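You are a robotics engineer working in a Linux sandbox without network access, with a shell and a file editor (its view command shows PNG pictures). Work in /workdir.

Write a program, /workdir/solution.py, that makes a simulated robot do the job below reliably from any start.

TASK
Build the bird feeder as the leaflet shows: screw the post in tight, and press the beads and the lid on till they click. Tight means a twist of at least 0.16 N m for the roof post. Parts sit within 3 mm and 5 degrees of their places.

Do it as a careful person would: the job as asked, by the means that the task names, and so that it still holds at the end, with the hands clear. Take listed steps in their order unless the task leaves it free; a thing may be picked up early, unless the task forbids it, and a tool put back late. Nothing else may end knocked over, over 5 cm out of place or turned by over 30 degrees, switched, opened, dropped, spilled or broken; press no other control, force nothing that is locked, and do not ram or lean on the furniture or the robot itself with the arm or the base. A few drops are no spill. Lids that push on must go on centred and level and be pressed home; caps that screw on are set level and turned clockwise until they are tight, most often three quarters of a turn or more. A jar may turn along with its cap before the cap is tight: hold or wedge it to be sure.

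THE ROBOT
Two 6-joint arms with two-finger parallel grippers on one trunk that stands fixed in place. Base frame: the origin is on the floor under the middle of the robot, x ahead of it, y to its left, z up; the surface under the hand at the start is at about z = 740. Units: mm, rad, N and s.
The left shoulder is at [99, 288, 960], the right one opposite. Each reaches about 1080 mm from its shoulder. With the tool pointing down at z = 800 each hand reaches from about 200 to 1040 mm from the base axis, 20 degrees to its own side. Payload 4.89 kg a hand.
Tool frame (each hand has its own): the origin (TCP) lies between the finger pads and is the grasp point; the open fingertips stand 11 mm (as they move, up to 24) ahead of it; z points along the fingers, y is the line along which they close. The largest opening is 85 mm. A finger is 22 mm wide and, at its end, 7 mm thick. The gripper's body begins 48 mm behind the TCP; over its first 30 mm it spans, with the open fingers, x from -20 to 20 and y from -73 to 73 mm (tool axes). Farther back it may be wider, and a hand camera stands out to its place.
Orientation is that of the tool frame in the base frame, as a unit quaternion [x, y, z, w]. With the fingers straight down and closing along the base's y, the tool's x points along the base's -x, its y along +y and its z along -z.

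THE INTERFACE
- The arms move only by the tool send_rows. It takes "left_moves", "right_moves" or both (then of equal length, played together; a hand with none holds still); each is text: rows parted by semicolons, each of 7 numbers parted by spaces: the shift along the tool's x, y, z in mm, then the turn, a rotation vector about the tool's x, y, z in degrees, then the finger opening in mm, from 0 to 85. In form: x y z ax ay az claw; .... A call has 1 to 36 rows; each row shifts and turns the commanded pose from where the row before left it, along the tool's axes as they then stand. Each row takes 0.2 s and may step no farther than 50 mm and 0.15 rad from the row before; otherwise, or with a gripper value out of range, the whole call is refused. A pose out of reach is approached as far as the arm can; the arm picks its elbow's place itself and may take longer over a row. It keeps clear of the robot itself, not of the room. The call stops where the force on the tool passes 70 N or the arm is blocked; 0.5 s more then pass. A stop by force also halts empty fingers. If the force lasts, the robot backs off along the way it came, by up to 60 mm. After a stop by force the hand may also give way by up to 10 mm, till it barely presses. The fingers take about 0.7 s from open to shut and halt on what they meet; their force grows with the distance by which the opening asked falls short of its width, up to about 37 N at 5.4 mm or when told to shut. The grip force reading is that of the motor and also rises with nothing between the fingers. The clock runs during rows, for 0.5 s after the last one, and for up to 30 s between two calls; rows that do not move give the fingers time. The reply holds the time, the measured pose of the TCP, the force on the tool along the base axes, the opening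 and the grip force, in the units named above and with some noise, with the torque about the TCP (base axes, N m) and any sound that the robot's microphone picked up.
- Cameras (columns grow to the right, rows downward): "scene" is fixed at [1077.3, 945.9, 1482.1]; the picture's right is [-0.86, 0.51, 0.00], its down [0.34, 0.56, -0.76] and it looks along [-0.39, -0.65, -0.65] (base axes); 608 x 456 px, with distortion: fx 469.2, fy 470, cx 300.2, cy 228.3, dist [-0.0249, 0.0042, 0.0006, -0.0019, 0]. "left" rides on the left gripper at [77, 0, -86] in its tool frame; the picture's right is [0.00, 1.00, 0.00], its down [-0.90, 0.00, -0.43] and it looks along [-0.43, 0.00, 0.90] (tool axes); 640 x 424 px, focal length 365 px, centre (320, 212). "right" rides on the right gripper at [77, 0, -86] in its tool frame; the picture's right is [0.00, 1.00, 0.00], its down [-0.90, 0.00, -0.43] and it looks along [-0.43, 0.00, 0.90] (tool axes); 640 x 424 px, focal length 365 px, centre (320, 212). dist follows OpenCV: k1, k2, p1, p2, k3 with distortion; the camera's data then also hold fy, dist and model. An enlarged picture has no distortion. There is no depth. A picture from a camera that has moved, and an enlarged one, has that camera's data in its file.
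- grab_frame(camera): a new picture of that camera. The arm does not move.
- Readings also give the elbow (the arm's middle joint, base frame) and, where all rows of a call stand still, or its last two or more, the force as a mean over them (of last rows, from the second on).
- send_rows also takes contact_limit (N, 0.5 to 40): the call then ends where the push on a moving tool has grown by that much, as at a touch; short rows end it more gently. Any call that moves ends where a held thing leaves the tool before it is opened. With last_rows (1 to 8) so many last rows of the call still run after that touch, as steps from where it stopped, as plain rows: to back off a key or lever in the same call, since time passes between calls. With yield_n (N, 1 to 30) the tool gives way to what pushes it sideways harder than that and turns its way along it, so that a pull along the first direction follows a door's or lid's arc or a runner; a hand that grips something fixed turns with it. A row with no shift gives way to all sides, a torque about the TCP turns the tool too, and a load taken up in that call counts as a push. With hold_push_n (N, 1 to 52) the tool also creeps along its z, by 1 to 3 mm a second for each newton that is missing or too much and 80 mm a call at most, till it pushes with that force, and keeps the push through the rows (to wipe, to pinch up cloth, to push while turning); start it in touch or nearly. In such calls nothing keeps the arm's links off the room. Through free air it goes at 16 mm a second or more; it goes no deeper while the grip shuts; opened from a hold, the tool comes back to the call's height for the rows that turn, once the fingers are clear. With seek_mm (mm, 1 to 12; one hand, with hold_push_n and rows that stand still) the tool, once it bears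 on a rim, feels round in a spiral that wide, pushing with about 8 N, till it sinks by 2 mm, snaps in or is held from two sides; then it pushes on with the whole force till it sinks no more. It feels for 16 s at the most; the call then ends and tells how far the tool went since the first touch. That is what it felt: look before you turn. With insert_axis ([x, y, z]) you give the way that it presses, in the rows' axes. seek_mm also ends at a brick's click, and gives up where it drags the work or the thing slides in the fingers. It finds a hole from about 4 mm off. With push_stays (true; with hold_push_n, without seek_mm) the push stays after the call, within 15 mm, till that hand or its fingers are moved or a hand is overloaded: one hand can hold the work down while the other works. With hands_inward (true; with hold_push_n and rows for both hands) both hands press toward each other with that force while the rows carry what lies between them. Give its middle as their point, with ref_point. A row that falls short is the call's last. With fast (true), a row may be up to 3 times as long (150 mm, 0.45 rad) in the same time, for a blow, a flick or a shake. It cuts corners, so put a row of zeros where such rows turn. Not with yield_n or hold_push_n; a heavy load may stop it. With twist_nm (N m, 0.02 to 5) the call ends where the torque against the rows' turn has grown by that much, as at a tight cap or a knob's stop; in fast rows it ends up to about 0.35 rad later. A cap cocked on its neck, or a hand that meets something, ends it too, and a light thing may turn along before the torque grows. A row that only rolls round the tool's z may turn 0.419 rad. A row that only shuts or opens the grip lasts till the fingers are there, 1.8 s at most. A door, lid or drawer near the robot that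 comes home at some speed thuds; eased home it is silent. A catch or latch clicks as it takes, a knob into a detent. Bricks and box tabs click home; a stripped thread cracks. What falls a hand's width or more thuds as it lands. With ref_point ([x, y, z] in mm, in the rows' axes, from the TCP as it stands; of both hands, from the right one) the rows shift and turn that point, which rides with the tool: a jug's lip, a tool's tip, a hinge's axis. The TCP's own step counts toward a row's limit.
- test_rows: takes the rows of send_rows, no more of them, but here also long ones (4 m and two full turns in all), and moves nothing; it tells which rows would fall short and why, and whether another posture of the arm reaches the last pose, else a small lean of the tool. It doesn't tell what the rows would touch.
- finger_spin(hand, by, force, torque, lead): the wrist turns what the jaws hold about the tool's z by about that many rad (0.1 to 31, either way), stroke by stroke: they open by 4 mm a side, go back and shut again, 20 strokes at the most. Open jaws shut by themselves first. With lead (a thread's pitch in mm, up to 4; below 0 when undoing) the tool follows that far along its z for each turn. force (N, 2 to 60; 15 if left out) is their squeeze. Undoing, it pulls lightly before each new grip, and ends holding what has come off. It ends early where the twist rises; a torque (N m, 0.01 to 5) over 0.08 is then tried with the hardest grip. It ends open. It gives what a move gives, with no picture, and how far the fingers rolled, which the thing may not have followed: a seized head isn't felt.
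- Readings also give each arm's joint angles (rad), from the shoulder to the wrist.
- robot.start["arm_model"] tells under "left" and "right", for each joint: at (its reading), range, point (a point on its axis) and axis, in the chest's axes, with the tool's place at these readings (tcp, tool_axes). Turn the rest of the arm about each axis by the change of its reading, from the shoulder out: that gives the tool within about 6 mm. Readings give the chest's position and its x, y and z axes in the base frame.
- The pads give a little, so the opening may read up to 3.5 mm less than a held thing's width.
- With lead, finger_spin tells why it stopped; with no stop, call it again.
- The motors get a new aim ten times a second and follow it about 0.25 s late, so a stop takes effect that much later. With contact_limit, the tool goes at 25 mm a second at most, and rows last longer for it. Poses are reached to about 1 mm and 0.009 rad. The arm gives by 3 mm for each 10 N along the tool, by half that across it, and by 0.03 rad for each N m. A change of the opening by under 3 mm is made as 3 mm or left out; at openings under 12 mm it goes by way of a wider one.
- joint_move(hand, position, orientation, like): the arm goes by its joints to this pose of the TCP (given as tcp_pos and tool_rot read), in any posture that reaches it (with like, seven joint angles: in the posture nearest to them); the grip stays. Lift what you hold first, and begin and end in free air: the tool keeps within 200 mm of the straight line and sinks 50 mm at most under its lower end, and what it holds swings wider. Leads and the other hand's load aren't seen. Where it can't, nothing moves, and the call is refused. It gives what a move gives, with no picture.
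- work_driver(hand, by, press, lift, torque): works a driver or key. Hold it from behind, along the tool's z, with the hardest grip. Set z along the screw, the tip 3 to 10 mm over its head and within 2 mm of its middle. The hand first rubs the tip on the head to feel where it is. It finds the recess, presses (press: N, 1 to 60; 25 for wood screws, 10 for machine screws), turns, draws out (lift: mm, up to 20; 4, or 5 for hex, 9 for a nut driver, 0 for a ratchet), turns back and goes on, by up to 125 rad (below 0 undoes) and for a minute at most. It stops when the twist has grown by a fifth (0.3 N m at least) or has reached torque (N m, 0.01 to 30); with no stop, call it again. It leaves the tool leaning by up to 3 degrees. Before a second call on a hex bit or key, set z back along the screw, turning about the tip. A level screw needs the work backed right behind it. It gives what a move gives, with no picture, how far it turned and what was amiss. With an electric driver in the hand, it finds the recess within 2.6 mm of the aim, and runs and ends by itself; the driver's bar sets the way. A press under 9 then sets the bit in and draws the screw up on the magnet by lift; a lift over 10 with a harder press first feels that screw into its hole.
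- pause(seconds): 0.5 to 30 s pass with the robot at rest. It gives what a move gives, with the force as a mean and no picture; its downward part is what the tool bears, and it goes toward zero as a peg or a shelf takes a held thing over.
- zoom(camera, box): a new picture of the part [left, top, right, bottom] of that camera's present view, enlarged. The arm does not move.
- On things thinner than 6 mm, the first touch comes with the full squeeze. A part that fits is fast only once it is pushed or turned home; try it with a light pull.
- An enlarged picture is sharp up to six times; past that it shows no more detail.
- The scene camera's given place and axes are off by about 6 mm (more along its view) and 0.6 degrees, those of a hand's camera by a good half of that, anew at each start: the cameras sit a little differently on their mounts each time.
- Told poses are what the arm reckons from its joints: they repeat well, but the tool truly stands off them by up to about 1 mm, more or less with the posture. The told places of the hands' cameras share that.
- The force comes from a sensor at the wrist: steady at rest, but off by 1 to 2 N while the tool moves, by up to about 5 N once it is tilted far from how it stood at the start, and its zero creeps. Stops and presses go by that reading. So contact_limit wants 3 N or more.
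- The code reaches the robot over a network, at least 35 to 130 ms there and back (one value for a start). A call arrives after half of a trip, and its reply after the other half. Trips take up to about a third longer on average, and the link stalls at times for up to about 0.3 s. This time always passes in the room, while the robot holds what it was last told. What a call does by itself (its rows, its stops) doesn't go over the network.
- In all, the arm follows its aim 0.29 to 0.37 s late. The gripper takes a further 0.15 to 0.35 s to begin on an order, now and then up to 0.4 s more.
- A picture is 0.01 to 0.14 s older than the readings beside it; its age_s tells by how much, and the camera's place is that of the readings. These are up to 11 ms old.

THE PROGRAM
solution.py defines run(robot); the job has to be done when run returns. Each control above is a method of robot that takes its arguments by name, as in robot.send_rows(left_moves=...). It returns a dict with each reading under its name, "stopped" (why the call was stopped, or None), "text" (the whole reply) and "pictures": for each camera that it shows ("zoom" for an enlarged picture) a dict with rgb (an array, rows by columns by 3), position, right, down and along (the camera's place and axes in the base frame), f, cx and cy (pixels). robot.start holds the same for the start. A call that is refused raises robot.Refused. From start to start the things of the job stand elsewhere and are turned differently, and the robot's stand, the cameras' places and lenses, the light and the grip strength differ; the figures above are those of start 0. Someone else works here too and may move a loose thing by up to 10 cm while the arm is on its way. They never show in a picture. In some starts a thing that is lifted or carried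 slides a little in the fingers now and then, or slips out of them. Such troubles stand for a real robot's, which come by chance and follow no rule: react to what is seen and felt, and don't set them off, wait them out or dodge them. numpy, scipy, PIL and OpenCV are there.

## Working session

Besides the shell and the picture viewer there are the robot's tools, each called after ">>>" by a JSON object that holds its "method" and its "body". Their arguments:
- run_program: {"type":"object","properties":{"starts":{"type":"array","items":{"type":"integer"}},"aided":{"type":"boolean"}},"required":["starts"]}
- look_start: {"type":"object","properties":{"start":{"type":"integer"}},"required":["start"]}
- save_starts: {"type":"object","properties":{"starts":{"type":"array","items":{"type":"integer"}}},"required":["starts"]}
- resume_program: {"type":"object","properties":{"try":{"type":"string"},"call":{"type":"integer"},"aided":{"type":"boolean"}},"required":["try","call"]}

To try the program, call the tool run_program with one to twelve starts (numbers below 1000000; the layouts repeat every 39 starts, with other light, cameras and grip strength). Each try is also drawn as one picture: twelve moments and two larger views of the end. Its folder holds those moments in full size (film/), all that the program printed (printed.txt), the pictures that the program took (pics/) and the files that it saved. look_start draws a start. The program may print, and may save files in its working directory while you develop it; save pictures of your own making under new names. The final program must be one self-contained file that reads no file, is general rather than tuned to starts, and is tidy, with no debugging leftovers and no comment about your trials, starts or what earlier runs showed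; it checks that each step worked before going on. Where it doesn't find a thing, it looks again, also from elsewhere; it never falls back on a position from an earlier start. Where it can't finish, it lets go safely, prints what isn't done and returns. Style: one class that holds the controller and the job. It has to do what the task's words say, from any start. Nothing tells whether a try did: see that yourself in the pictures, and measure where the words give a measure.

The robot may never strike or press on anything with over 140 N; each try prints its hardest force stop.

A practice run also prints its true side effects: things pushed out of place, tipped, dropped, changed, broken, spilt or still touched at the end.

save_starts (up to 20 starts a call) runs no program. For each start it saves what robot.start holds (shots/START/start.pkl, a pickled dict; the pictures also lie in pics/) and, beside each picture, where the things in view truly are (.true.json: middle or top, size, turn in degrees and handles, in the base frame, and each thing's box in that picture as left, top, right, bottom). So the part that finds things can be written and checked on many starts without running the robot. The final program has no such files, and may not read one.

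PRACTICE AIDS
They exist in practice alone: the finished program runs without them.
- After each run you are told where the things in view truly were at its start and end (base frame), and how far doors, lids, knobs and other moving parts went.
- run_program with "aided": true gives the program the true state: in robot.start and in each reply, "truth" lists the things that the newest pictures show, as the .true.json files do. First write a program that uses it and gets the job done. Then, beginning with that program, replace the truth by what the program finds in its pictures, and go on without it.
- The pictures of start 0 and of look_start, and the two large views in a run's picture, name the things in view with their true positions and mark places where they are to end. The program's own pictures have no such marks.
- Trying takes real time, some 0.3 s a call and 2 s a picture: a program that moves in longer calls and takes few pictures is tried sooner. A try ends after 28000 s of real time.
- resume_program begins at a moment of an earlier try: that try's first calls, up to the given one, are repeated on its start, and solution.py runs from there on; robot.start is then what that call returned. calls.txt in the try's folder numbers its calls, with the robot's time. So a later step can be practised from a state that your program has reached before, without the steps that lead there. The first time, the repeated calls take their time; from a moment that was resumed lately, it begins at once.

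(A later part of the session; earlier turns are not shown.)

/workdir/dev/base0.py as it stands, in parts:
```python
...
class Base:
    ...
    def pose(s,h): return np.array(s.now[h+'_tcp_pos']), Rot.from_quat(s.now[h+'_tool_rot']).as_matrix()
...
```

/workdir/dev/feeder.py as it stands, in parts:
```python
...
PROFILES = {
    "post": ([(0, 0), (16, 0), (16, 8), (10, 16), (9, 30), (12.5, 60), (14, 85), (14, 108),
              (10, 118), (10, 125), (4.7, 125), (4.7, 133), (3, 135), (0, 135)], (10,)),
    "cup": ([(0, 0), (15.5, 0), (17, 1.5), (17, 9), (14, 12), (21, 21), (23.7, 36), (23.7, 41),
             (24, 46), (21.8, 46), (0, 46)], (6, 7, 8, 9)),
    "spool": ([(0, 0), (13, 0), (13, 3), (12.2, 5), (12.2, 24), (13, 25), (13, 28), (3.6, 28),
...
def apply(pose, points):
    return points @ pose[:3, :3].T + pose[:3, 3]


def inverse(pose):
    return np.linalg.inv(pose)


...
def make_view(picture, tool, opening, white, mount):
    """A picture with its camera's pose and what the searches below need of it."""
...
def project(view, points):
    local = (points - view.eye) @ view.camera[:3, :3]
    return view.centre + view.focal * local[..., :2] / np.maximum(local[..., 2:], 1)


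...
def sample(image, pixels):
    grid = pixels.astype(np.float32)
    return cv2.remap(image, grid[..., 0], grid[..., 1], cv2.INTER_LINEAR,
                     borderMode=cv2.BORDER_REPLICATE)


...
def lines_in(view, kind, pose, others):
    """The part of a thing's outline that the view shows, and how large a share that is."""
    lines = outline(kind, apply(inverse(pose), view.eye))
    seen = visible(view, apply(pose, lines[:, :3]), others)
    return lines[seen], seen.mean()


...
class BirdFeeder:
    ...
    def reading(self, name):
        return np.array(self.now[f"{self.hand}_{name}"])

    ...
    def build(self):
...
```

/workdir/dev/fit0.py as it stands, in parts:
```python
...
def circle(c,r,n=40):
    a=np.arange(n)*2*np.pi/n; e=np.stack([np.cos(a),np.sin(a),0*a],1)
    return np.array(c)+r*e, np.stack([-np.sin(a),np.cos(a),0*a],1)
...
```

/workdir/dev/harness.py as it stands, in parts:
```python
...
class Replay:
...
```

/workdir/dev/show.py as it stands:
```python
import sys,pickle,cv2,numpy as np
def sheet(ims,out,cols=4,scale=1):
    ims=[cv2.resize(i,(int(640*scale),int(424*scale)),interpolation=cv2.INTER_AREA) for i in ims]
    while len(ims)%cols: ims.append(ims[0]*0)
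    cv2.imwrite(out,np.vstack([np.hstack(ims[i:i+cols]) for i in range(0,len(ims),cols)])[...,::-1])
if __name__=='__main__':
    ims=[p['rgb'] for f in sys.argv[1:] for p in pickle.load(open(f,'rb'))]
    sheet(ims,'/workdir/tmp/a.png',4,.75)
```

>>> {"method": "run_program", "body": {"starts": [17,0,3,14]}}

```text
start 17: the program ran to its end; ended at 438 s after 168 calls; force stops 0; side effects: none; picture: runs/017_start17/film.png
truly, at the start (base frame, mm): feeder board middle [753.0, 216.0, 780.0], turned -135.0 degrees; seed cup middle [790.0, 393.0, 763.0], turned 124.0 degrees; seed cup middle [852.0, 487.0, 763.0], turned 142.0 degrees; thread spool middle [410.0, 50.0, 754.0], turned -151.0 degrees; thread spool middle [637.0, 280.0, 754.0], turned 9.0 degrees; thread spool middle [464.0, 98.0, 754.0], turned -111.0 degrees; thread spool middle [540.0, 195.0, 754.0], turned -85.0 degrees; long rail middle [645.0, 109.0, 746.0], turned -32.0 degrees; long rail middle [598.0, 66.0, 746.0], turned -46.0 degrees; short rail middle [719.0, -98.0, 746.0], turned 146.0 degrees; short rail middle [552.0, 9.0, 746.0], turned 166.0 degrees; roof post middle [712.0, 432.0, 807.0], turned 171.0 degrees; wooden bead middle [552.0, 261.0, 751.0], turned -52.0 degrees; wooden bead middle [827.0, 127.0, 751.0], turned -33.0 degrees; wooden bead middle [618.0, 353.0, 751.0], turned 162.0 degrees; wooden bead middle [481.0, 241.0, 751.0], turned -179.0 degrees
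truly, at the end (base frame, mm): feeder board middle [673.0, 247.0, 780.0], turned -129.0 degrees; seed cup middle [644.0, 211.0, 774.0], turned 160.0 degrees; seed cup middle [702.0, 284.0, 774.0], turned 27.0 degrees; thread spool middle [683.0, 348.0, 772.0], turned 180.0 degrees; thread spool middle [604.0, 300.0, 754.0], turned -17.0 degrees; thread spool middle [769.0, 278.0, 772.0], turned -105.0 degrees; thread spool middle [576.0, 216.0, 772.0], turned -138.0 degrees; long rail middle [645.0, 109.0, 746.0], turned -32.0 degrees; long rail middle [598.0, 66.0, 746.0], turned -46.0 degrees; short rail middle [719.0, -98.0, 746.0], turned 146.0 degrees; short rail middle [552.0, 9.0, 746.0], turned 166.0 degrees; roof post middle [673.0, 247.0, 826.0], turned 168.0 degrees; wooden bead middle [552.0, 261.0, 751.0], turned -52.0 degrees; wooden bead middle [827.0, 127.0, 751.0], turned -33.0 degrees; wooden bead middle [618.0, 353.0, 751.0], turned 162.0 degrees; wooden bead middle [481.0, 241.0, 751.0], turned -179.0 degrees
Stopped: a spool could not be fitted. Not fitted: spool, long rail, short rail, bead, lid.

start 0: the program ran to its end; ended at 69 s after 25 calls; force stops 0; side effects: none; picture: runs/017_start0/film.png
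truly, at the start (base frame, mm): feeder board middle [702.0, 127.0, 780.0], turned -167.0 degrees; seed cup middle [770.0, 387.0, 763.0], turned -22.0 degrees; seed cup middle [821.0, 440.0, 763.0], turned -36.0 degrees; thread spool middle [641.0, 292.0, 754.0], turned -41.0 degrees; thread spool middle [516.0, 215.0, 754.0], turned 68.0 degrees; thread spool middle [441.0, 200.0, 754.0], turned 45.0 degrees; thread spool middle [337.0, -18.0, 754.0], turned 114.0 degrees; long rail middle [575.0, -10.0, 746.0], turned -42.0 degrees; long rail middle [468.0, 33.0, 746.0], turned 138.0 degrees; short rail middle [520.0, -86.0, 746.0], turned -44.0 degrees; short rail middle [533.0, -202.0, 746.0], turned 131.0 degrees; roof post middle [894.0, 547.0, 754.0], turned 170.0 degrees; wooden bead middle [666.0, 341.0, 751.0], turned -152.0 degrees; wooden bead middle [598.0, 337.0, 751.0], turned 77.0 degrees; wooden bead middle [728.0, 332.0, 751.0], turned 153.0 degrees; wooden bead middle [472.0, 105.0, 751.0], turned 69.0 degrees
truly, at the end (base frame, mm): feeder board middle [702.0, 127.0, 780.0], turned -167.0 degrees; seed cup middle [770.0, 387.0, 763.0], turned -22.0 degrees; seed cup middle [821.0, 440.0, 763.0], turned -36.0 degrees; thread spool middle [641.0, 292.0, 754.0], turned -41.0 degrees; thread spool middle [516.0, 215.0, 754.0], turned 68.0 degrees; thread spool middle [441.0, 200.0, 754.0], turned 45.0 degrees; thread spool middle [337.0, -18.0, 754.0], turned 114.0 degrees; long rail middle [575.0, -10.0, 746.0], turned -42.0 degrees; long rail middle [468.0, 33.0, 746.0], turned 138.0 degrees; short rail middle [520.0, -86.0, 746.0], turned -44.0 degrees; short rail middle [533.0, -202.0, 746.0], turned 131.0 degrees; roof post middle [894.0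, 547.0, 754.0], turned 170.0 degrees; wooden bead middle [666.0, 341.0, 751.0], turned -152.0 degrees; wooden bead middle [598.0, 337.0, 751.0], turned 77.0 degrees; wooden bead middle [728.0, 332.0, 751.0], turned 153.0 degrees; wooden bead middle [472.0, 105.0, 751.0], turned 69.0 degrees
Stopped: a post could not be fitted. Not fitted: post, cup, spool, long rail, short rail, bead, lid.

start 3: the program ran to its end; ended at 837 s after 390 calls; force stops 0; side effects: none; picture: runs/017_start3/film.png
truly, at the start (base frame, mm): feeder board middle [753.0, 216.0, 780.0], turned -135.0 degrees; seed cup middle [962.0, 463.0, 763.0], turned -106.0 degrees; seed cup middle [995.0, 555.0, 763.0], turned -22.0 degrees; thread spool middle [544.0, 293.0, 754.0], turned -56.0 degrees; thread spool middle [491.0, 98.0, 754.0], turned 44.0 degrees; thread spool middle [424.0, 129.0, 754.0], turned -46.0 degrees; thread spool middle [633.0, 314.0, 754.0], turned 84.0 degrees; long rail middle [664.0, 48.0, 746.0], turned -44.0 degrees; long rail middle [679.0, 97.0, 746.0], turned -47.0 degrees; short rail middle [630.0, -15.0, 746.0], turned 140.0 degrees; short rail middle [458.0, 16.0, 746.0], turned -27.0 degrees; roof post middle [865.0, 159.0, 754.0], turned -70.0 degrees; wooden bead middle [953.0, 307.0, 751.0], turned -32.0 degrees; wooden bead middle [664.0, 348.0, 751.0], turned 39.0 degrees; wooden bead middle [503.0, 202.0, 751.0], turned 88.0 degrees; wooden bead middle [826.0, 437.0, 751.0], turned 72.0 degrees
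truly, at the end (base frame, mm): feeder board middle [753.0, 215.0, 780.0], turned -135.0 degrees; seed cup middle [721.0, 182.0, 774.0], turned -106.0 degrees; seed cup middle [786.0, 248.0, 774.0], turned -142.0 degrees; thread spool middle [775.0, 315.0, 772.0], turned -132.0 degrees; thread spool middle [570.0, 290.0, 754.0], turned -23.0 degrees; thread spool middle [853.0, 236.0, 772.0], turned 39.0 degrees; long rail middle [664.0, 48.0, 746.0], turned -44.0 degrees; long rail middle [679.0, 97.0, 746.0], turned -47.0 degrees; short rail middle [630.0, -15.0, 746.0], turned 140.0 degrees; short rail middle [458.0, 16.0, 746.0], turned -27.0 degrees; roof post middle [753.0, 215.0, 826.0], turned 164.0 degrees; wooden bead middle [953.0, 307.0, 751.0], turned -32.0 degrees; wooden bead middle [664.0, 348.0, 751.0], turned 39.0 degrees; wooden bead middle [503.0, 202.0, 751.0], turned 88.0 degrees; wooden bead middle [826.0, 437.0, 751.0], turned 72.0 degrees; pot lid middle [1090.0, 371.0, 764.0], turned -120.0 degrees
Stopped: a spool could not be fitted. Not fitted: spool, long rail, short rail, bead, lid.

start 14: the program ran to its end; ended at 512 s after 194 calls; force stops 0; side effects: none; picture: runs/017_start14/film.png
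truly, at the start (base frame, mm): feeder board middle [894.0, -122.0, 780.0], turned -82.0 degrees; seed cup middle [648.0, -12.0, 763.0], turned -177.0 degrees; seed cup middle [695.0, 81.0, 763.0], turned -58.0 degrees; thread spool middle [741.0, -206.0, 754.0], turned -47.0 degrees; thread spool middle [887.0, -462.0, 754.0], turned 120.0 degrees; thread spool middle [740.0, -137.0, 754.0], turned 98.0 degrees; thread spool middle [823.0, -447.0, 754.0], turned 89.0 degrees; long rail middle [661.0, -314.0, 746.0], turned 91.0 degrees; long rail middle [908.0, -338.0, 746.0], turned -7.0 degrees; short rail middle [942.0, -398.0, 746.0], turned -4.0 degrees; short rail middle [988.0, -475.0, 746.0], turned -27.0 degrees; roof post middle [742.0, 190.0, 754.0], turned 63.0 degrees; wooden bead middle [783.0, 294.0, 751.0], turned 73.0 degrees; wooden bead middle [734.0, -338.0, 751.0], turned 24.0 degrees; wooden bead middle [769.0, -422.0, 751.0], turned 31.0 degrees; wooden bead middle [688.0, -160.0, 751.0], turned 154.0 degrees
truly, at the end (base frame, mm): feeder board middle [894.0, -122.0, 780.0], turned -80.0 degrees; seed cup middle [902.0, -169.0, 774.0], turned -142.0 degrees; seed cup middle [677.0, 103.0, 761.0], turned -71.0 degrees; thread spool middle [741.0, -206.0, 754.0], turned -47.0 degrees; thread spool middle [740.0, -137.0, 754.0], turned 98.0 degrees; thread spool middle [823.0, -447.0, 754.0], turned 89.0 degrees; long rail middle [661.0, -314.0, 746.0], turned 91.0 degrees; long rail middle [908.0, -338.0, 746.0], turned -7.0 degrees; short rail middle [942.0, -398.0, 746.0], turned -4.0 degrees; short rail middle [988.0, -475.0, 746.0], turned -27.0 degrees; roof post middle [894.0, -122.0, 826.0], turned 129.0 degrees; wooden bead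 middle [783.0, 294.0, 751.0], turned 73.0 degrees; wooden bead middle [734.0, -338.0, 751.0], turned 24.0 degrees; wooden bead middle [769.0, -422.0, 751.0], turned 31.0 degrees; wooden bead middle [688.0, -160.0, 751.0], turned 154.0 degrees; pot lid middle [920.0, 140.0, 764.0], turned -90.0 degrees
Stopped: a cup could not be fitted. Not fitted: cup, spool, long rail, short rail, bead, lid.
```

```bash
cd /workdir && cat > dev/lg.sh <<'E'
#!/bin/bash
# usage: lg.sh run [from-pattern] : condensed log
f=/workdir/runs/$1/log.txt
awk -v p="$2" 'BEGIN{on=(p=="")} p!="" && $0~p {on=1} on' $f | grep -vE "^ *(>park|>search|<search True|>measure_hold|>in_place|>set_on|>take_aim|>plan|>fetch|#[0-9]+ (grab|zoom))" | sed -E 's/stopped in row ([0-9]+) \((left|right) hand\): /STOP\1 /; s/the force on the tool changed by as much as was asked.*/touch/; s/ \([0-9.]+s\)$//' | cut -c1-${W:-150}
E
chmod +x dev/lg.sh; dev/lg.sh 017_start17 "do_step spool" | tail -n +70 | head -90
```

```text
  <fetch None 
 <mount_part None 
 >rearrange spool<604.0 300.9 740.0 y0.0 t0.0>
   <plan None 
  <fetch None 
   <plan None 
  <fetch None 
 <rearrange False 
 >put_away
 <put_away None 
 >mount_part spool<604.0 300.9 740.0 y0.0 t0.0>
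   <plan None 
  <fetch None 
 <mount_part None 
 >rearrange spool<604.0 300.9 740.0 y0.0 t0.0>
   <plan None 
  <fetch None 
   <plan None 
  <fetch None 
 <rearrange False 
 >put_away
 <put_away None 
 >mount_part spool<604.0 300.9 740.0 y0.0 t0.0>
   <plan None 
  <fetch None 
 <mount_part None 
 >rearrange spool<604.0 300.9 740.0 y0.0 t0.0>
   <plan None 
  <fetch None 
   <plan None 
  <fetch None 
 <rearrange False 
 >put_away
 <put_away None 
 >mount_part spool<604.0 300.9 740.0 y0.0 t0.0>
   <plan None 
  <fetch None 
 <mount_part None 
 >rearrange spool<604.0 300.9 740.0 y0.0 t0.0>
   <plan None 
  <fetch None 
   <plan None 
  <fetch None 
 <rearrange False 
 >put_away
 <put_away None 
 >mount_part spool<604.0 300.9 740.0 y0.0 t0.0>
   <plan None 
  <fetch None 
 <mount_part None 
 >rearrange spool<604.0 300.9 740.0 y0.0 t0.0>
   <plan None 
  <fetch None 
   <plan None 
  <fetch None 
 <rearrange False 
 >put_away
 <put_away None 
 >mount_part spool<604.0 300.9 740.0 y0.0 t0.0>
   <plan None 
  <fetch None 
 <mount_part None 
 >rearrange spool<604.0 300.9 740.0 y0.0 t0.0>
   <plan None 
  <fetch None 
   <plan None 
  <fetch None 
 <rearrange False 
 >put_away
 <put_away None 
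 >mount_part spool<604.0 300.9 740.0 y0.0 t0.0>
   <plan None 
  <fetch None 
 <mount_part None 
 >rearrange spool<604.0 300.9 740.0 y0.0 t0.0>
   <plan None 
  <fetch None 
   <plan None 
  <fetch None 
 <rearrange False 
 >put_away
 <put_away None 
 >mount_part spool<604.0 300.9 740.0 y0.0 t0.0>
   <plan None 
  <fetch None 
 <mount_part None 
 >rearrange spool<604.0 300.9 740.0 y0.0 t0.0>
   <plan None 
  <fetch None 
   <plan None 
```

```bash
cd /workdir && dev/lg.sh 017_start0 "<calibrate" | head -50
```

```text
 <calibrate True [-0.14, -2.55, 2.89, 0.02, 0.06, 0.1, 0.03]board<701.9 126.8 740.0 y13.3 t0.0>
<get_bearings None  
   T board<701.9 126.8 740.0 y13.3 t0.0> 1.13
   T lid<925.1 323.4 740.0 y0.0 t0.0> 2.81
   T post<887.6 479.1 756.1 y83.0 t88.7> 2.51
   T bead<729.6 332.5 740.0 y0.0 t0.0> 1.70
   T bead<667.4 344.8 740.0 y0.0 t0.0> 2.04
   T bead<598.5 340.9 740.0 y0.0 t0.0> 1.82
   T cup<771.9 387.3 740.0 y0.0 t0.0> 2.83
   T cup<823.6 438.5 740.0 y0.0 t0.0> 2.34
   T spool<515.9 217.5 740.0 y0.0 t0.0> 1.26
   T spool<640.7 296.7 740.0 y0.0 t0.0> 1.48
   T short rail<533.1 -210.1 740.0 y-231.6 t0.0> 2.86
   T short rail<516.2 -92.1 740.0 y-224.7 t0.0> 2.44
   T bead<468.1 101.6 740.0 y0.0 t0.0> 1.68
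   T long rail<573.3 -14.8 740.0 y-42.2 t0.0> 2.16
   T leaflet<847.2 58.4 740.0 y-46.0 t0.0> 0.25
   T post<889.8 613.5 756.1 y-93.8 t88.7> 2.52
   T spool<441.6 199.4 740.0 y0.0 t0.0> 2.36
   T long rail<468.8 31.4 740.0 y-41.9 t0.0> 2.75
   T spool<337.4 -21.2 740.0 y0.0 t0.0> 2.52
>do_step post
 >mount_part post<887.6 479.1 756.1 y83.0 t88.7>
 <mount_part None 
 >rearrange post<887.6 479.1 756.1 y83.0 t88.7>
   <plan None 
  <fetch None 
   <plan None 
  <fetch None 
   <plan None 
  <fetch None 
   <plan None 
  <fetch None 
 <rearrange False 
 >put_away
 <put_away None 
 >mount_part post<889.8 613.5 756.1 y-93.8 t88.7>
 <mount_part None 
 >rearrange post<889.8 613.5 756.1 y-93.8 t88.7>
   <plan None 
  <fetch None 
   <plan None 
  <fetch None 
   <plan None 
  <fetch None 
   <plan None 
  <fetch None 
 <rearrange False 
 >put_away
 <put_away None 
```

```bash
cd /workdir && grep -n -E "add post|forget post" runs/017_start0/log.txt; W=130 dev/lg.sh 017_start3 "do_step spool" | grep -vE "^ *#" | head -120
```

```text
4: >add post <888.0 479.7 756.1 y82.8 t88.7> 2.68 view
36:   >add post <878.4 610.6 756.1 y-87.8 t88.7> 3.06 view
>do_step spool
 >mount_part spool<632.6 313.6 740.0 y0.0 t0.0>
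   <plan [<632.6 313.6 740.0 y15.0 t0.0>,<-0.0 0.0 27.3 y0.0 t0.0>] 
  <fetch True 
    <measure_hold True spool d[-0.14, -0.16, 0.88] rot[-0.0, -0.0, 0.0]
   <take_aim True board<752.3 215.2 740.0 y45.1 t0.0>
  <set_on <85.0 -55.0 18.0 y-75.0 t0.0> 
  <in_place True board<752.0 215.5 740.0 y45.1 t0.0>
 <mount_part True 
 >mount_part spool<543.7 292.5 740.0 y0.0 t0.0>
   <plan [<543.7 292.5 740.0 y0.0 t0.0>,<-0.0 0.0 27.3 y0.0 t0.0>] 
  <fetch True 
    <measure_hold True spool d[-0.69, -0.81, 0.79] rot[-0.0, 0.1, 0.0]
   <take_aim True board<752.4 215.8 740.0 y45.2 t0.0>
  <set_on <85.0 55.0 18.0 y-120.0 t0.0> 
  <in_place True board<752.4 215.9 740.0 y45.1 t0.0>
 <mount_part True 
 >mount_part spool<490.2 97.9 740.0 y0.0 t0.0>
   <plan [<490.2 97.9 740.0 y-15.0 t0.0>,<-0.0 0.0 27.3 y0.0 t0.0>] 
  <fetch True 
    <measure_hold True spool d[2.39, -0.25, 0.46] rot[0.0, 0.0, -0.0]
   <take_aim True board<752.4 215.6 740.0 y45.0 t0.0>
  <set_on <-85.0 -55.0 18.0 y-105.0 t0.0> 
  <in_place True board<752.0 215.9 740.0 y45.1 t0.0>
 <mount_part True 
 >mount_part spool<423.0 128.6 740.0 y0.0 t0.0>
   <plan [<423.0 128.6 740.0 y-15.0 t0.0>,<-0.0 0.0 27.3 y0.0 t0.0>] 
  <fetch True 
    <measure_hold True spool d[-9.91, 0.04, 5.82] rot[-0.0, -6.2, 0.0]
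   <take_aim True board<752.0 215.9 740.0 y45.1 t0.0>
    <measure_hold True spool d[0.35, -0.05, -1.29] rot[-0.0, -1.1, 0.0]
    >add cup <641.3 204.3 740.0 y0.0 t0.0> 0.80 view
   <take_aim True board<752.0 215.9 740.0 y45.1 t0.0>
    <measure_hold True spool d[-0.3, -0.03, 0.14] rot[-0.0, -0.2, -0.0]
   <take_aim True board<752.0 215.9 740.0 y45.1 t0.0>
    <measure_hold True spool d[0.06, 0.08, 0.17] rot[0.0, -0.0, -0.0]
   <take_aim True board<752.0 215.9 740.0 y45.1 t0.0>
  <set_on None 
 <mount_part False 
 >put_away
  >set_down [8]
   <measure_hold True spool d[6.91, -0.14, -3.87] rot[0.0, 6.8, 0.0]
  <set_down True 
 <put_away None 
 >mount_part spool<568.2 290.1 740.0 y0.0 t0.0>
   <plan None 
  <fetch None 
 <mount_part None 
 >rearrange spool<568.2 290.1 740.0 y0.0 t0.0>
   <plan [<568.2 290.1 740.0 y0.0 t0.0>,<-0.0 0.0 27.3 y0.0 t0.0>] 
  <fetch True 
  >set_down [8]
   <measure_hold True spool d[-0.12, 0.35, 0.87] rot[0.0, 0.3, 0.0]
  <set_down True 
 <rearrange True 
 >mount_part spool<569.3 289.8 740.0 y0.0 t0.0>
   <plan None 
  <fetch None 
 <mount_part None 
 >rearrange spool<569.3 289.8 740.0 y0.0 t0.0>
   <plan [<569.3 289.8 740.0 y0.0 t0.0>,<-0.0 0.0 27.3 y0.0 t0.0>] 
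  <fetch True 
  >set_down [8]
   <measure_hold True spool d[-0.27, -0.19, 0.72] rot[0.1, -0.3, 0.0]
  <set_down True 
 <rearrange True 
 >mount_part spool<568.8 290.2 740.0 y0.0 t0.0>
   <plan None 
  <fetch None 
 <mount_part None 
 >rearrange spool<568.8 290.2 740.0 y0.0 t0.0>
   <plan [<568.8 290.2 740.0 y0.0 t0.0>,<-0.0 0.0 27.3 y0.0 t0.0>] 
  <fetch True 
  >set_down [8]
   <measure_hold True spool d[0.16, 0.2, 0.43] rot[0.0, -0.1, -0.0]
  <set_down True 
 <rearrange True 
 >mount_part spool<569.1 289.7 740.0 y0.0 t0.0>
   <plan None 
  <fetch None 
 <mount_part None 
 >rearrange spool<569.1 289.7 740.0 y0.0 t0.0>
   <plan [<569.1 289.7 740.0 y0.0 t0.0>,<-0.0 0.0 27.3 y0.0 t0.0>] 
  <fetch True 
  >set_down [8]
   <measure_hold True spool d[-0.37, -0.03, 1.06] rot[0.0, -0.0, 0.0]
  <set_down True 
 <rearrange True 
 >mount_part spool<568.5 290.3 740.0 y0.0 t0.0>
   <plan None 
  <fetch None 
 <mount_part None 
 >rearrange spool<568.5 290.3 740.0 y0.0 t0.0>
   <plan [<568.5 290.3 740.0 y0.0 t0.0>,<-0.0 0.0 27.3 y0.0 t0.0>] 
  <fetch True 
  >set_down [8]
   <measure_hold True spool d[-0.7, 0.08, 0.77] rot[0.1, -0.1, -0.0]
  <set_down True 
 <rearrange True 
 >mount_part spool<568.6 289.6 740.0 y0.0 t0.0>
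   <plan None 
  <fetch None 
 <mount_part None 
 >rearrange spool<568.6 289.6 740.0 y0.0 t0.0>
   <plan [<568.6 289.6 740.0 y0.0 t0.0>,<-0.0 0.0 27.3 y0.0 t0.0>] 
  <fetch True 
  >set_down [8]
   <measure_hold True spool d[-0.41, -0.02, 0.59] rot[0.0, -0.0, 0.0]
  <set_down True 
 <rearrange True 
 >mount_part spool<569.0 290.3 740.0 y0.0 t0.0>
   <plan None 
  <fetch None 
 <mount_part None 
 >rearrange spool<569.0 290.3 740.0 y0.0 t0.0>
   <plan [<569.0 290.3 740.0 y0.0 t0.0>,<-0.0 0.0 27.3 y0.0 t0.0>] 
  <fetch True 
  >set_down [8]
   <measure_hold True spool d[-0.68, 0.07, 0.68] rot[0.0, -0.4, 0.0]
  <set_down True 
```

```bash
cd /workdir && W=150 dev/lg.sh 017_start14 "do_step cup" | head -75
```

```text
>do_step cup
 >mount_part cup<651.4 -10.8 740.0 y0.0 t0.0>
   <plan [<651.4 -10.8 740.0 y30.0 t0.0>,<-3.8 0.0 51.6 y0.0 t20.0>] 
   #142 r t391 n17  p[648.4, -13.9, 844.7] F[-1.2, -0.5, 1.1] T-0.01 o58.0 
   #144 r t396 n11 {'contact_limit': 6} p[646.4, -15.1, 791.3] F[-0.4, -0.2, 1.4] T0.0 o58.0 
   #145 r t397 n1  p[646.4, -15.2, 791.6] F[-0.8, -0.2, 4.0] T-0.01 o47.6 
   #146 r t399 n4  p[646.2, -15.1, 846.4] F[-0.5, -0.5, -0.6] T-0.02 o47.6 
  <fetch True 
    #147 r t403 n18  p[901.6, -171.6, 822.3] F[-0.6, 0.1, 0.1] T-0.04 o46.7 
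    <measure_hold True cup d[0.5, -0.67, 0.0] rot[0.1, -0.6, 0.0]
   <take_aim True board<894.8 -123.7 740.0 y-260.5 t0.0>
   #150 r t406 n5  p[901.6, -171.5, 812.3] F[-0.5, 0.3, 0.2] T-0.04 o46.7 
   #151 r t408 n5  p[901.3, -171.6, 812.6] F[0.1, -0.4, -0.3] T0.0 o46.7 
   #152 r t411 n14 {'contact_limit': 4} p[901.7, -171.3, 802.4] F[0.1, -0.1, 1.4] T-0.02 o46.7 STOP14 touch
  <set_on <-46.5 -0.0 11.0 y-30.0 t0.0> 
  #153 r t412 n1  p[901.7, -171.3, 802.3] F[0.1, -0.1, 1.0] T0.0 o57.5 
  #154 r t414 n4  p[901.0, -171.7, 857.8] F[0.0, -0.3, 0.9] T-0.02 o57.5 
  <in_place True board<894.9 -123.7 740.0 y-260.4 t0.0>
 <mount_part True 
 >mount_part cup<696.1 79.4 740.0 y0.0 t0.0>
   <plan [<696.1 79.4 740.0 y30.0 t0.0>,<-5.7 0.0 51.8 y0.0 t28.0>] 
   #156 r t419 n18  p[691.8, 77.5, 844.7] F[-0.6, 0.0, 1.6] T-0.03 o57.5 
   #158 r t423 n11 {'contact_limit': 6} p[691.2, 77.3, 792.8] F[-0.1, -0.3, 1.6] T0.01 o57.5 
   #159 r t425 n1  p[691.2, 77.2, 793.2] F[-0.2, -0.1, 4.0] T0.0 o47.6 
   #160 r t427 n4  p[691.1, 77.0, 847.7] F[-0.6, 0.0, 1.6] T-0.04 o35.2 STOP4 the held thing left the tool; the commanded pose is now the measured one
   >forget cup<695.6 79.8 740.0 y30.0 t0.0>
   #161 r t428 n1  p[691.0, 77.1, 847.8] F[-0.4, 0.0, 1.2] T-0.04 o58.4 
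   #162 r t430 n4  p[690.9, 76.9, 902.9] F[-0.6, -0.1, 1.4] T-0.05 o58.4 
  <fetch False 
 <mount_part False 
 >put_away
 <put_away None 
  >overlook [741.55, -207.0, 740.0] 0 480
   #163 r t434 n18  p[595.9, -252.3, 1083.2] F[-0.2, -0.7, 1.4] T0.0 o58.4 
   >add cup <863.7 -176.7 740.0 y0.0 t0.0> 1.51 view
 >mount_part cup<863.7 -176.7 740.0 y0.0 t0.0>
   <plan [<863.7 -176.7 740.0 y30.0 t0.0>,<-0.0 0.0 49.1 y0.0 t0.0>] 
   #165 r t440 n18  p[863.7, -176.3, 844.2] F[0.0, -1.2, 0.7] T-0.01 o58.4 
   >forget cup<863.7 -176.7 740.0 y30.0 t0.0>
   >forget cup<863.7 -176.7 740.0 y30.0 t0.0>
  <fetch False 
 <mount_part False 
 >put_away
 <put_away None 
  >overlook [742.52, -208.07, 740.0] 0 480
   #167 r t444 n18  p[596.8, -253.0, 1082.4] F[0.0, -0.7, 1.1] T0.01 o58.4 
   >add cup <863.6 -176.0 740.0 y0.0 t0.0> 1.51 view
 >mount_part cup<863.6 -176.0 740.0 y0.0 t0.0>
   <plan [<863.6 -176.0 740.0 y30.0 t0.0>,<-0.0 0.0 49.1 y0.0 t0.0>] 
   #169 r t450 n18  p[863.7, -175.3, 843.9] F[0.1, -0.9, 0.5] T-0.01 o58.4 
   >forget cup<863.6 -176.0 740.0 y30.0 t0.0>
   >forget cup<863.6 -176.0 740.0 y30.0 t0.0>
  <fetch False 
 <mount_part False 
 >put_away
 <put_away None 
  >overlook [742.45, -208.23, 740.0] 0 480
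   #171 r t455 n18  p[594.8, -254.4, 1081.7] F[0.4, -0.9, 0.5] T0.01 o58.4 
   >add cup <862.8 -174.8 740.0 y0.0 t0.0> 1.51 view
 >mount_part cup<862.8 -174.8 740.0 y0.0 t0.0>
   <plan [<862.8 -174.8 740.0 y30.0 t0.0>,<-5.7 0.0 51.8 y0.0 t28.0>] 
   #173 r t460 n17  p[858.3, -178.4, 846.1] F[0.1, -0.6, 1.2] T0.03 o58.4 
   >forget cup<862.8 -174.8 740.0 y30.0 t0.0>
   >forget cup<862.8 -174.8 740.0 y30.0 t0.0>
  <fetch False 
 <mount_part False 
 >put_away
 <put_away None 
  >overlook [742.36, -207.98, 740.0] 0 480
   #175 r t465 n17  p[595.9, -255.6, 1082.0] F[-0.4, -0.9, 1.1] T0.02 o58.4 
   >add cup <865.1 -174.4 740.0 y0.0 t0.0> 1.51 view
 >mount_part cup<865.1 -174.4 740.0 y0.0 t0.0>
   <plan [<865.1 -174.4 740.0 y15.0 t0.0>,<-1.7 0.0 50.7 y0.0 t10.0>] 
   #177 r t470 n18  p[864.6, -176.3, 845.8] F[0.4, -0.7, 1.3] T0.02 o58.4 
   >forget cup<865.1 -174.4 740.0 y15.0 t0.0>
```

```bash
cd /workdir && W=170 dev/lg.sh 017_start3 "mount_part spool<423" | head -48;  grep -n "grab\|zoom" runs/017_start3/log.txt | awk -F'#' '{print $2}' | awk '$1>185 && $1<235' | tr '\n' ' '
```

```text
 >mount_part spool<423.0 128.6 740.0 y0.0 t0.0>
   <plan [<423.0 128.6 740.0 y-15.0 t0.0>,<-0.0 0.0 27.3 y0.0 t0.0>] 
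   #203 l t533 n13  p[422.5, 126.5, 823.2] F[-0.7, -0.4, 0.2] T0.01 o36.5 
   #205 l t537 n12 {'contact_limit': 6} p[423.2, 129.5, 767.1] F[-0.5, -0.7, 0.8] T0.01 o36.5 
   #206 l t538 n1  p[423.1, 129.5, 767.2] F[-0.7, -0.8, 0.7] T0.0 o24.4 
   #207 l t540 n4  p[423.0, 129.4, 821.7] F[-1.5, -0.1, -0.8] T-0.01 o24.4 
  <fetch True 
    #208 l t543 n12  p[653.9, 196.2, 893.6] F[-0.7, -0.3, -0.5] T0.0 o24.4 
    <measure_hold True spool d[-9.91, 0.04, 5.82] rot[-0.0, -6.2, 0.0]
   <take_aim True board<752.0 215.9 740.0 y45.1 t0.0>
   #211 l t546 n5  p[647.2, 194.2, 856.4] F[-0.6, 0.5, -0.7] T0.04 o24.4 
   #212 l t549 n32 {'contact_limit': 4} p[647.2, 194.2, 847.8] F[-0.7, -0.2, -0.5] T0.02 o24.4 STOP10 touch
   #213 l t550 n26 {'contact_limit': 4} p[647.2, 194.2, 847.8] F[-0.5, -0.2, -0.5] T0.02 o24.4 STOP3 touch
   #214 l t551 n2  p[647.3, 194.2, 861.6] F[-0.4, -0.2, -1.6] T0.0 o24.4 
    #215 l t553 n7  p[646.8, 194.2, 935.6] F[-0.6, 0.0, -1.8] T0.01 o24.4 
    <measure_hold True spool d[0.35, -0.05, -1.29] rot[-0.0, -1.1, 0.0]
    >add cup <641.3 204.3 740.0 y0.0 t0.0> 0.80 view
   <take_aim True board<752.0 215.9 740.0 y45.1 t0.0>
   #218 l t557 n8  p[648.2, 194.6, 856.1] F[-1.1, -0.1, -0.6] T0.02 o24.4 
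   #219 l t560 n33 {'contact_limit': 4} p[647.9, 194.7, 847.9] F[-0.8, -0.6, 0.9] T0.01 o24.4 STOP10 touch
   #220 l t561 n25 {'contact_limit': 4} p[647.9, 194.7, 847.9] F[-0.7, -0.4, 0.4] T0.01 o24.4 STOP2 touch
   #221 l t562 n2  p[647.7, 194.8, 860.6] F[-0.6, 0.3, -1.4] T0.0 o24.4 
   #222 l t564 n5  p[649.5, 194.5, 855.4] F[-0.8, 0.1, -0.9] T0.01 o24.4 
   #223 l t566 n32 {'contact_limit': 4} p[649.4, 194.4, 847.9] F[-0.3, 0.1, 0.0] T0.02 o24.4 STOP9 touch
   #224 l t568 n25 {'contact_limit': 4} p[649.4, 194.4, 847.8] F[-0.4, 0.0, 0.1] T0.02 o24.4 STOP2 touch
   #225 l t569 n2  p[649.4, 194.6, 860.3] F[-0.9, -0.2, -1.2] T0.0 o24.4 
   #226 l t570 n4  p[647.5, 195.8, 855.3] F[-1.2, -0.3, -0.5] T0.01 o24.4 
   #227 l t573 n32 {'contact_limit': 4} p[647.5, 195.9, 848.0] F[-0.5, -0.3, 0.1] T0.0 o24.4 STOP9 touch
   #228 l t574 n25 {'contact_limit': 4} p[647.6, 195.9, 848.0] F[-0.5, -0.5, 0.3] T0.0 o24.4 STOP3 touch
   #229 l t575 n2  p[647.5, 196.0, 860.6] F[-0.9, 0.0, -1.3] T-0.01 o24.4 
   #230 l t577 n5  p[647.6, 193.1, 855.2] F[-0.9, -0.1, -0.7] T0.01 o24.4 
   #231 l t579 n5  p[647.4, 193.2, 855.9] F[-0.6, -0.7, -0.6] T-0.01 o24.4 
   #232 l t581 n33 {'contact_limit': 4} p[647.2, 193.0, 848.0] F[-0.3, 0.0, 0.1] T0.01 o24.4 STOP10 touch
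   #233 l t582 n25 {'contact_limit': 4} p[647.2, 193.0, 848.0] F[0.2, 0.1, 0.4] T0.01 o24.4 STOP2 touch
   #234 l t584 n2  p[647.1, 193.2, 860.5] F[-0.8, -0.2, -1.1] T0.0 o24.4 
    #235 l t586 n7  p[647.9, 194.5, 934.1] F[-0.7, -0.3, -1.1] T0.0 o24.4 
    <measure_hold True spool d[-0.3, -0.03, 0.14] rot[-0.0, -0.2, -0.0]
   <take_aim True board<752.0 215.9 740.0 y45.1 t0.0>
   #238 l t590 n7  p[647.9, 194.5, 856.2] F[-0.4, 0.2, -0.5] T0.02 o24.4 
   #239 l t592 n33 {'contact_limit': 4} p[647.0, 194.9, 848.0] F[-0.6, -0.3, 0.1] T0.01 o24.1 STOP10 touch
   #240 l t593 n25 {'contact_limit': 4} p[647.1, 194.8, 848.0] F[-0.6, -0.5, 0.5] T0.0 o24.1 STOP2 touch
   #241 l t594 n2  p[646.9, 194.7, 860.9] F[-0.4, -0.5, -1.6] T0.0 o24.1 
   #242 l t596 n4  p[645.7, 194.2, 855.4] F[-0.7, 0.1, -1.0] T0.02 o24.1 
   #243 l t598 n4  p[645.4, 194.8, 855.8] F[-0.3, -0.3, -0.1] T0.0 o24.1 
   #244 l t600 n33 {'contact_limit': 4} p[645.5, 194.9, 848.2] F[-0.7, -0.1, 0.3] T0.02 o24.1 STOP10 touch
   #245 l t601 n25 {'contact_limit': 4} p[645.6, 194.9, 848.2] F[-0.8, -0.1, 0.4] T0.02 o24.1 STOP2 touch
   #246 l t602 n2  p[645.4, 195.2, 860.5] F[-0.7, 0.1, -1.3] T0.0 o24.1 
   #247 l t604 n4  p[648.8, 196.6, 855.6] F[-1.0, -0.4, -0.2] T0.0 o24.1 
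186 grab_frame 188 grab_frame 193 zoom 194 grab_frame 202 grab_frame 204 grab_frame 209 zoom 210 grab_frame 216 zoom 217 grab_frame 
```

```bash
cd /workdir/dev && python3 - <<'E'
import pickle
from show import sheet
ims=[]
for d,ns in (('017_start3',(193,209,210,216)),('017_start14',(157,164))):
    s,c=pickle.load(open(f'../runs/{d}/calls.pkl','rb'))
    ims+=[list(c[n-1][2]['pictures'].values())[0]['rgb'] for n in ns]
sheet(ims,'/workdir/tmp/a.png',3,.9)
print(c[159][2]['text'])
E
```

```text
time: 426.6
left_tcp_pos: [339.1, 418.5, 1120.0]
left_tool_rot: [0.001, 1.0, 0.002, -0.001]
left_ft_force: [-0.3, 0.2, -0.6]
left_torque: [-0.03, -0.03, 0.03]
left_opening: 38.0
left_grasp_force: 0.0
left_joint angles: [-0.49, -0.609, 0.0, 2.044, 1.435, 1.574, -0.492]
left_elbow: [-150.9, 299.0, 1309.1]
right_tcp_pos: [691.1, 77.0, 847.7]
right_tool_rot: [-0.253, 0.937, 0.062, 0.231]
right_ft_force: [-0.6, 0.0, 1.6]
right_torque: [-0.05, -0.01, -0.04]
right_opening: 35.2
right_grasp_force: 1.4
right_joint angles: [0.496, 0.756, 0.0, 1.52, 2.759, 1.557, -0.028]
right_elbow: [313.1, -275.1, 1268.9]
right joints allow a turn about the tool's z of: [2.967, -2.967]
chest position: [0.0, -0.1, 960.0]
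chest axes: [[1.0, 0.0, 0.0], [0.0, 1.0, 0.0], [0.0, 0.0, 1.0]]
stopped in row 4 (right hand): the held thing left the tool; the commanded pose is now the measured one
```

View /workdir/tmp/a.png

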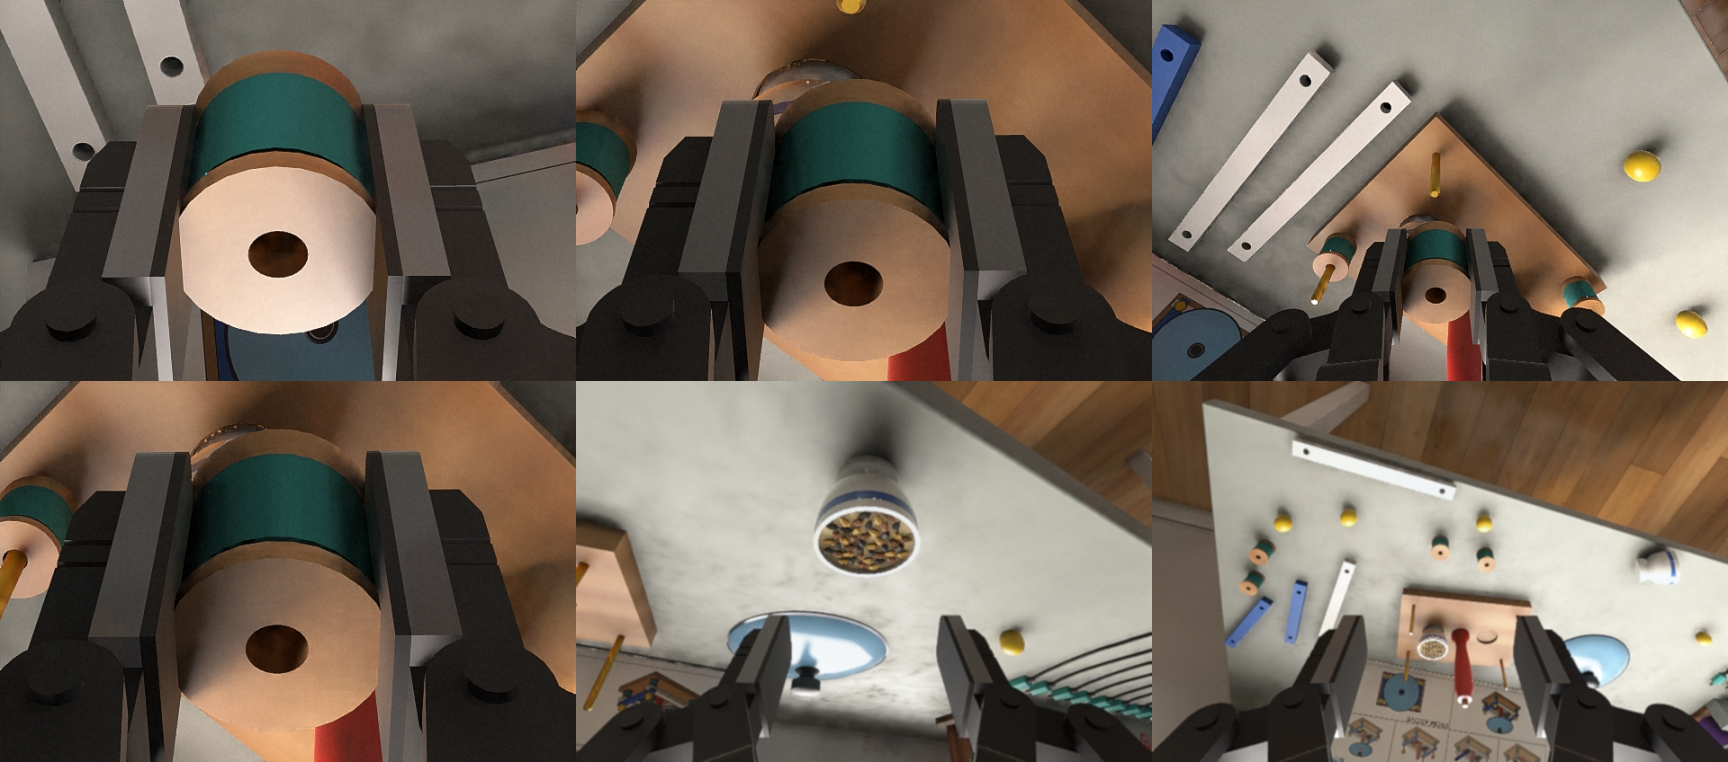

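```bash
cd /workdir && cat > dev/extract.py <<'E'
"""replays a run with its own solution.py and stores every look with the state before/after it"""
import sys,pickle,copy,os; sys.path.insert(0,'/workdir/dev')
import harness,numpy as np
def extract(d):
    out=f'/workdir/runs/{d}/looks.pkl'
    if os.path.exists(out): return pickle.load(open(out,'rb'))
    G={}; exec(open(f'/workdir/runs/{d}/solution.py').read(),G)
    r=harness.Replay(f'/workdir/runs/{d}/calls.pkl'); C=G['BirdFeeder']; L=[]
    def state(s): return dict(things=[(t.kind,t.pose.copy(),t.seat is not None,t is s.held) for t in s.things],held=s.held and (s.held.kind,s.held.in_hand.copy()))
    class D(C):
        def view_of(s,p):
            if L: L[-1]['after']=state(s)
            L.append(dict(n=r.i,picture=p,tool=s.tool,opening=s.reading('opening'),white=s.white[s.hand],mount=s.mount[s.hand].copy(),hand=s.hand,by=sys._getframe(2).f_code.co_name,before=state(s),run=d))
            return C.view_of(s,p)
    j=D(r)
    try: j.build()
    except SystemExit as e: print(d,e)
    L[-1]['after']=state(j)
    pickle.dump(L,open(out,'wb')); return L
if __name__=='__main__':
    for d in sys.argv[1:]: print(d,len(extract(d)))
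E
time python3 dev/extract.py 015_start17 017_start17 017_start3 017_start14 017_start0
cat > dev/t_prof.py <<'E'
from extract import *
from feeder import *
import cv2
from show import sheet
def V(l): return make_view(l['picture'],l['tool'],l['opening'],l['white'],l['mount'])
if __name__=='__main__':
  ims=[]
  for d in ('015_start17','017_start3'):
    for kind in ('spool','cup'):
        l=[l for l in extract(d) if l['by']=='measure_hold' and l['before']['held'][0]==kind][0]
        v=V(l); pose=l['tool']@l['after']['held'][1]
        eye=apply(inverse(pose),v.eye); b=np.arctan2(eye[1],eye[0])
        prof=np.array(PROFILES[kind][0]); zs=np.arange(0.01,prof[-1,1],.25); rs=np.interp(zs,prof[1:-1,1],prof[1:-1,0])
        an=b+np.linspace(-.6,.6,60)
        P=np.stack([rs[:,None]*np.cos(an),rs[:,None]*np.sin(an),zs[:,None]+0*an],-1)
        im=sample(v.rgb,project(v,apply(pose,P))).mean(1)
        g=np.linalg.norm(np.gradient(im,axis=0),axis=1)
        print(d,kind,[(float(zs[i].round(2)),int(g[i])) for i in range(1,len(g)-1) if g[i]>4 and g[i]>g[i-1] and g[i]>=g[i+1]])
        o=np.clip(v.rgb,0,255).astype(np.uint8).copy()
        for u in project(v,apply(pose,lines_in(v,kind,pose,[])[0][:,:3])): cv2.circle(o,(int(u[0]*16),int(u[1]*16)),16,(255,0,255),-1,cv2.LINE_AA,4)
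        ims.append(o)
  sheet(ims,'/workdir/tmp/a.png',2)
E
cd dev; python3 t_prof.py
```

```text
Stopped: a short rail could not be fitted. Not fitted: short rail, bead, lid.
015_start17 169
Stopped: a spool could not be fitted. Not fitted: spool, long rail, short rail, bead, lid.
017_start17 40
Stopped: a spool could not be fitted. Not fitted: spool, long rail, short rail, bead, lid.
017_start3 91
Stopped: a cup could not be fitted. Not fitted: cup, spool, long rail, short rail, bead, lid.
017_start14 50
Stopped: a post could not be fitted. Not fitted: post, cup, spool, long rail, short rail, bead, lid.
017_start0 14
015_start17 spool [(5.01, 21), (23.01, 29), (23.76, 41), (24.51, 7), (25.26, 21)]
015_start17 cup [(1.76, 7), (36.01, 30), (41.01, 39)]
017_start3 spool [(5.01, 23), (23.01, 43), (23.76, 63), (25.26, 29), (26.01, 4)]
017_start3 cup [(11.26, 4), (12.01, 7), (21.26, 7), (35.76, 33), (41.01, 44)]
real	4m44.665s
user	4m44.983s
sys	0m1.360s
```

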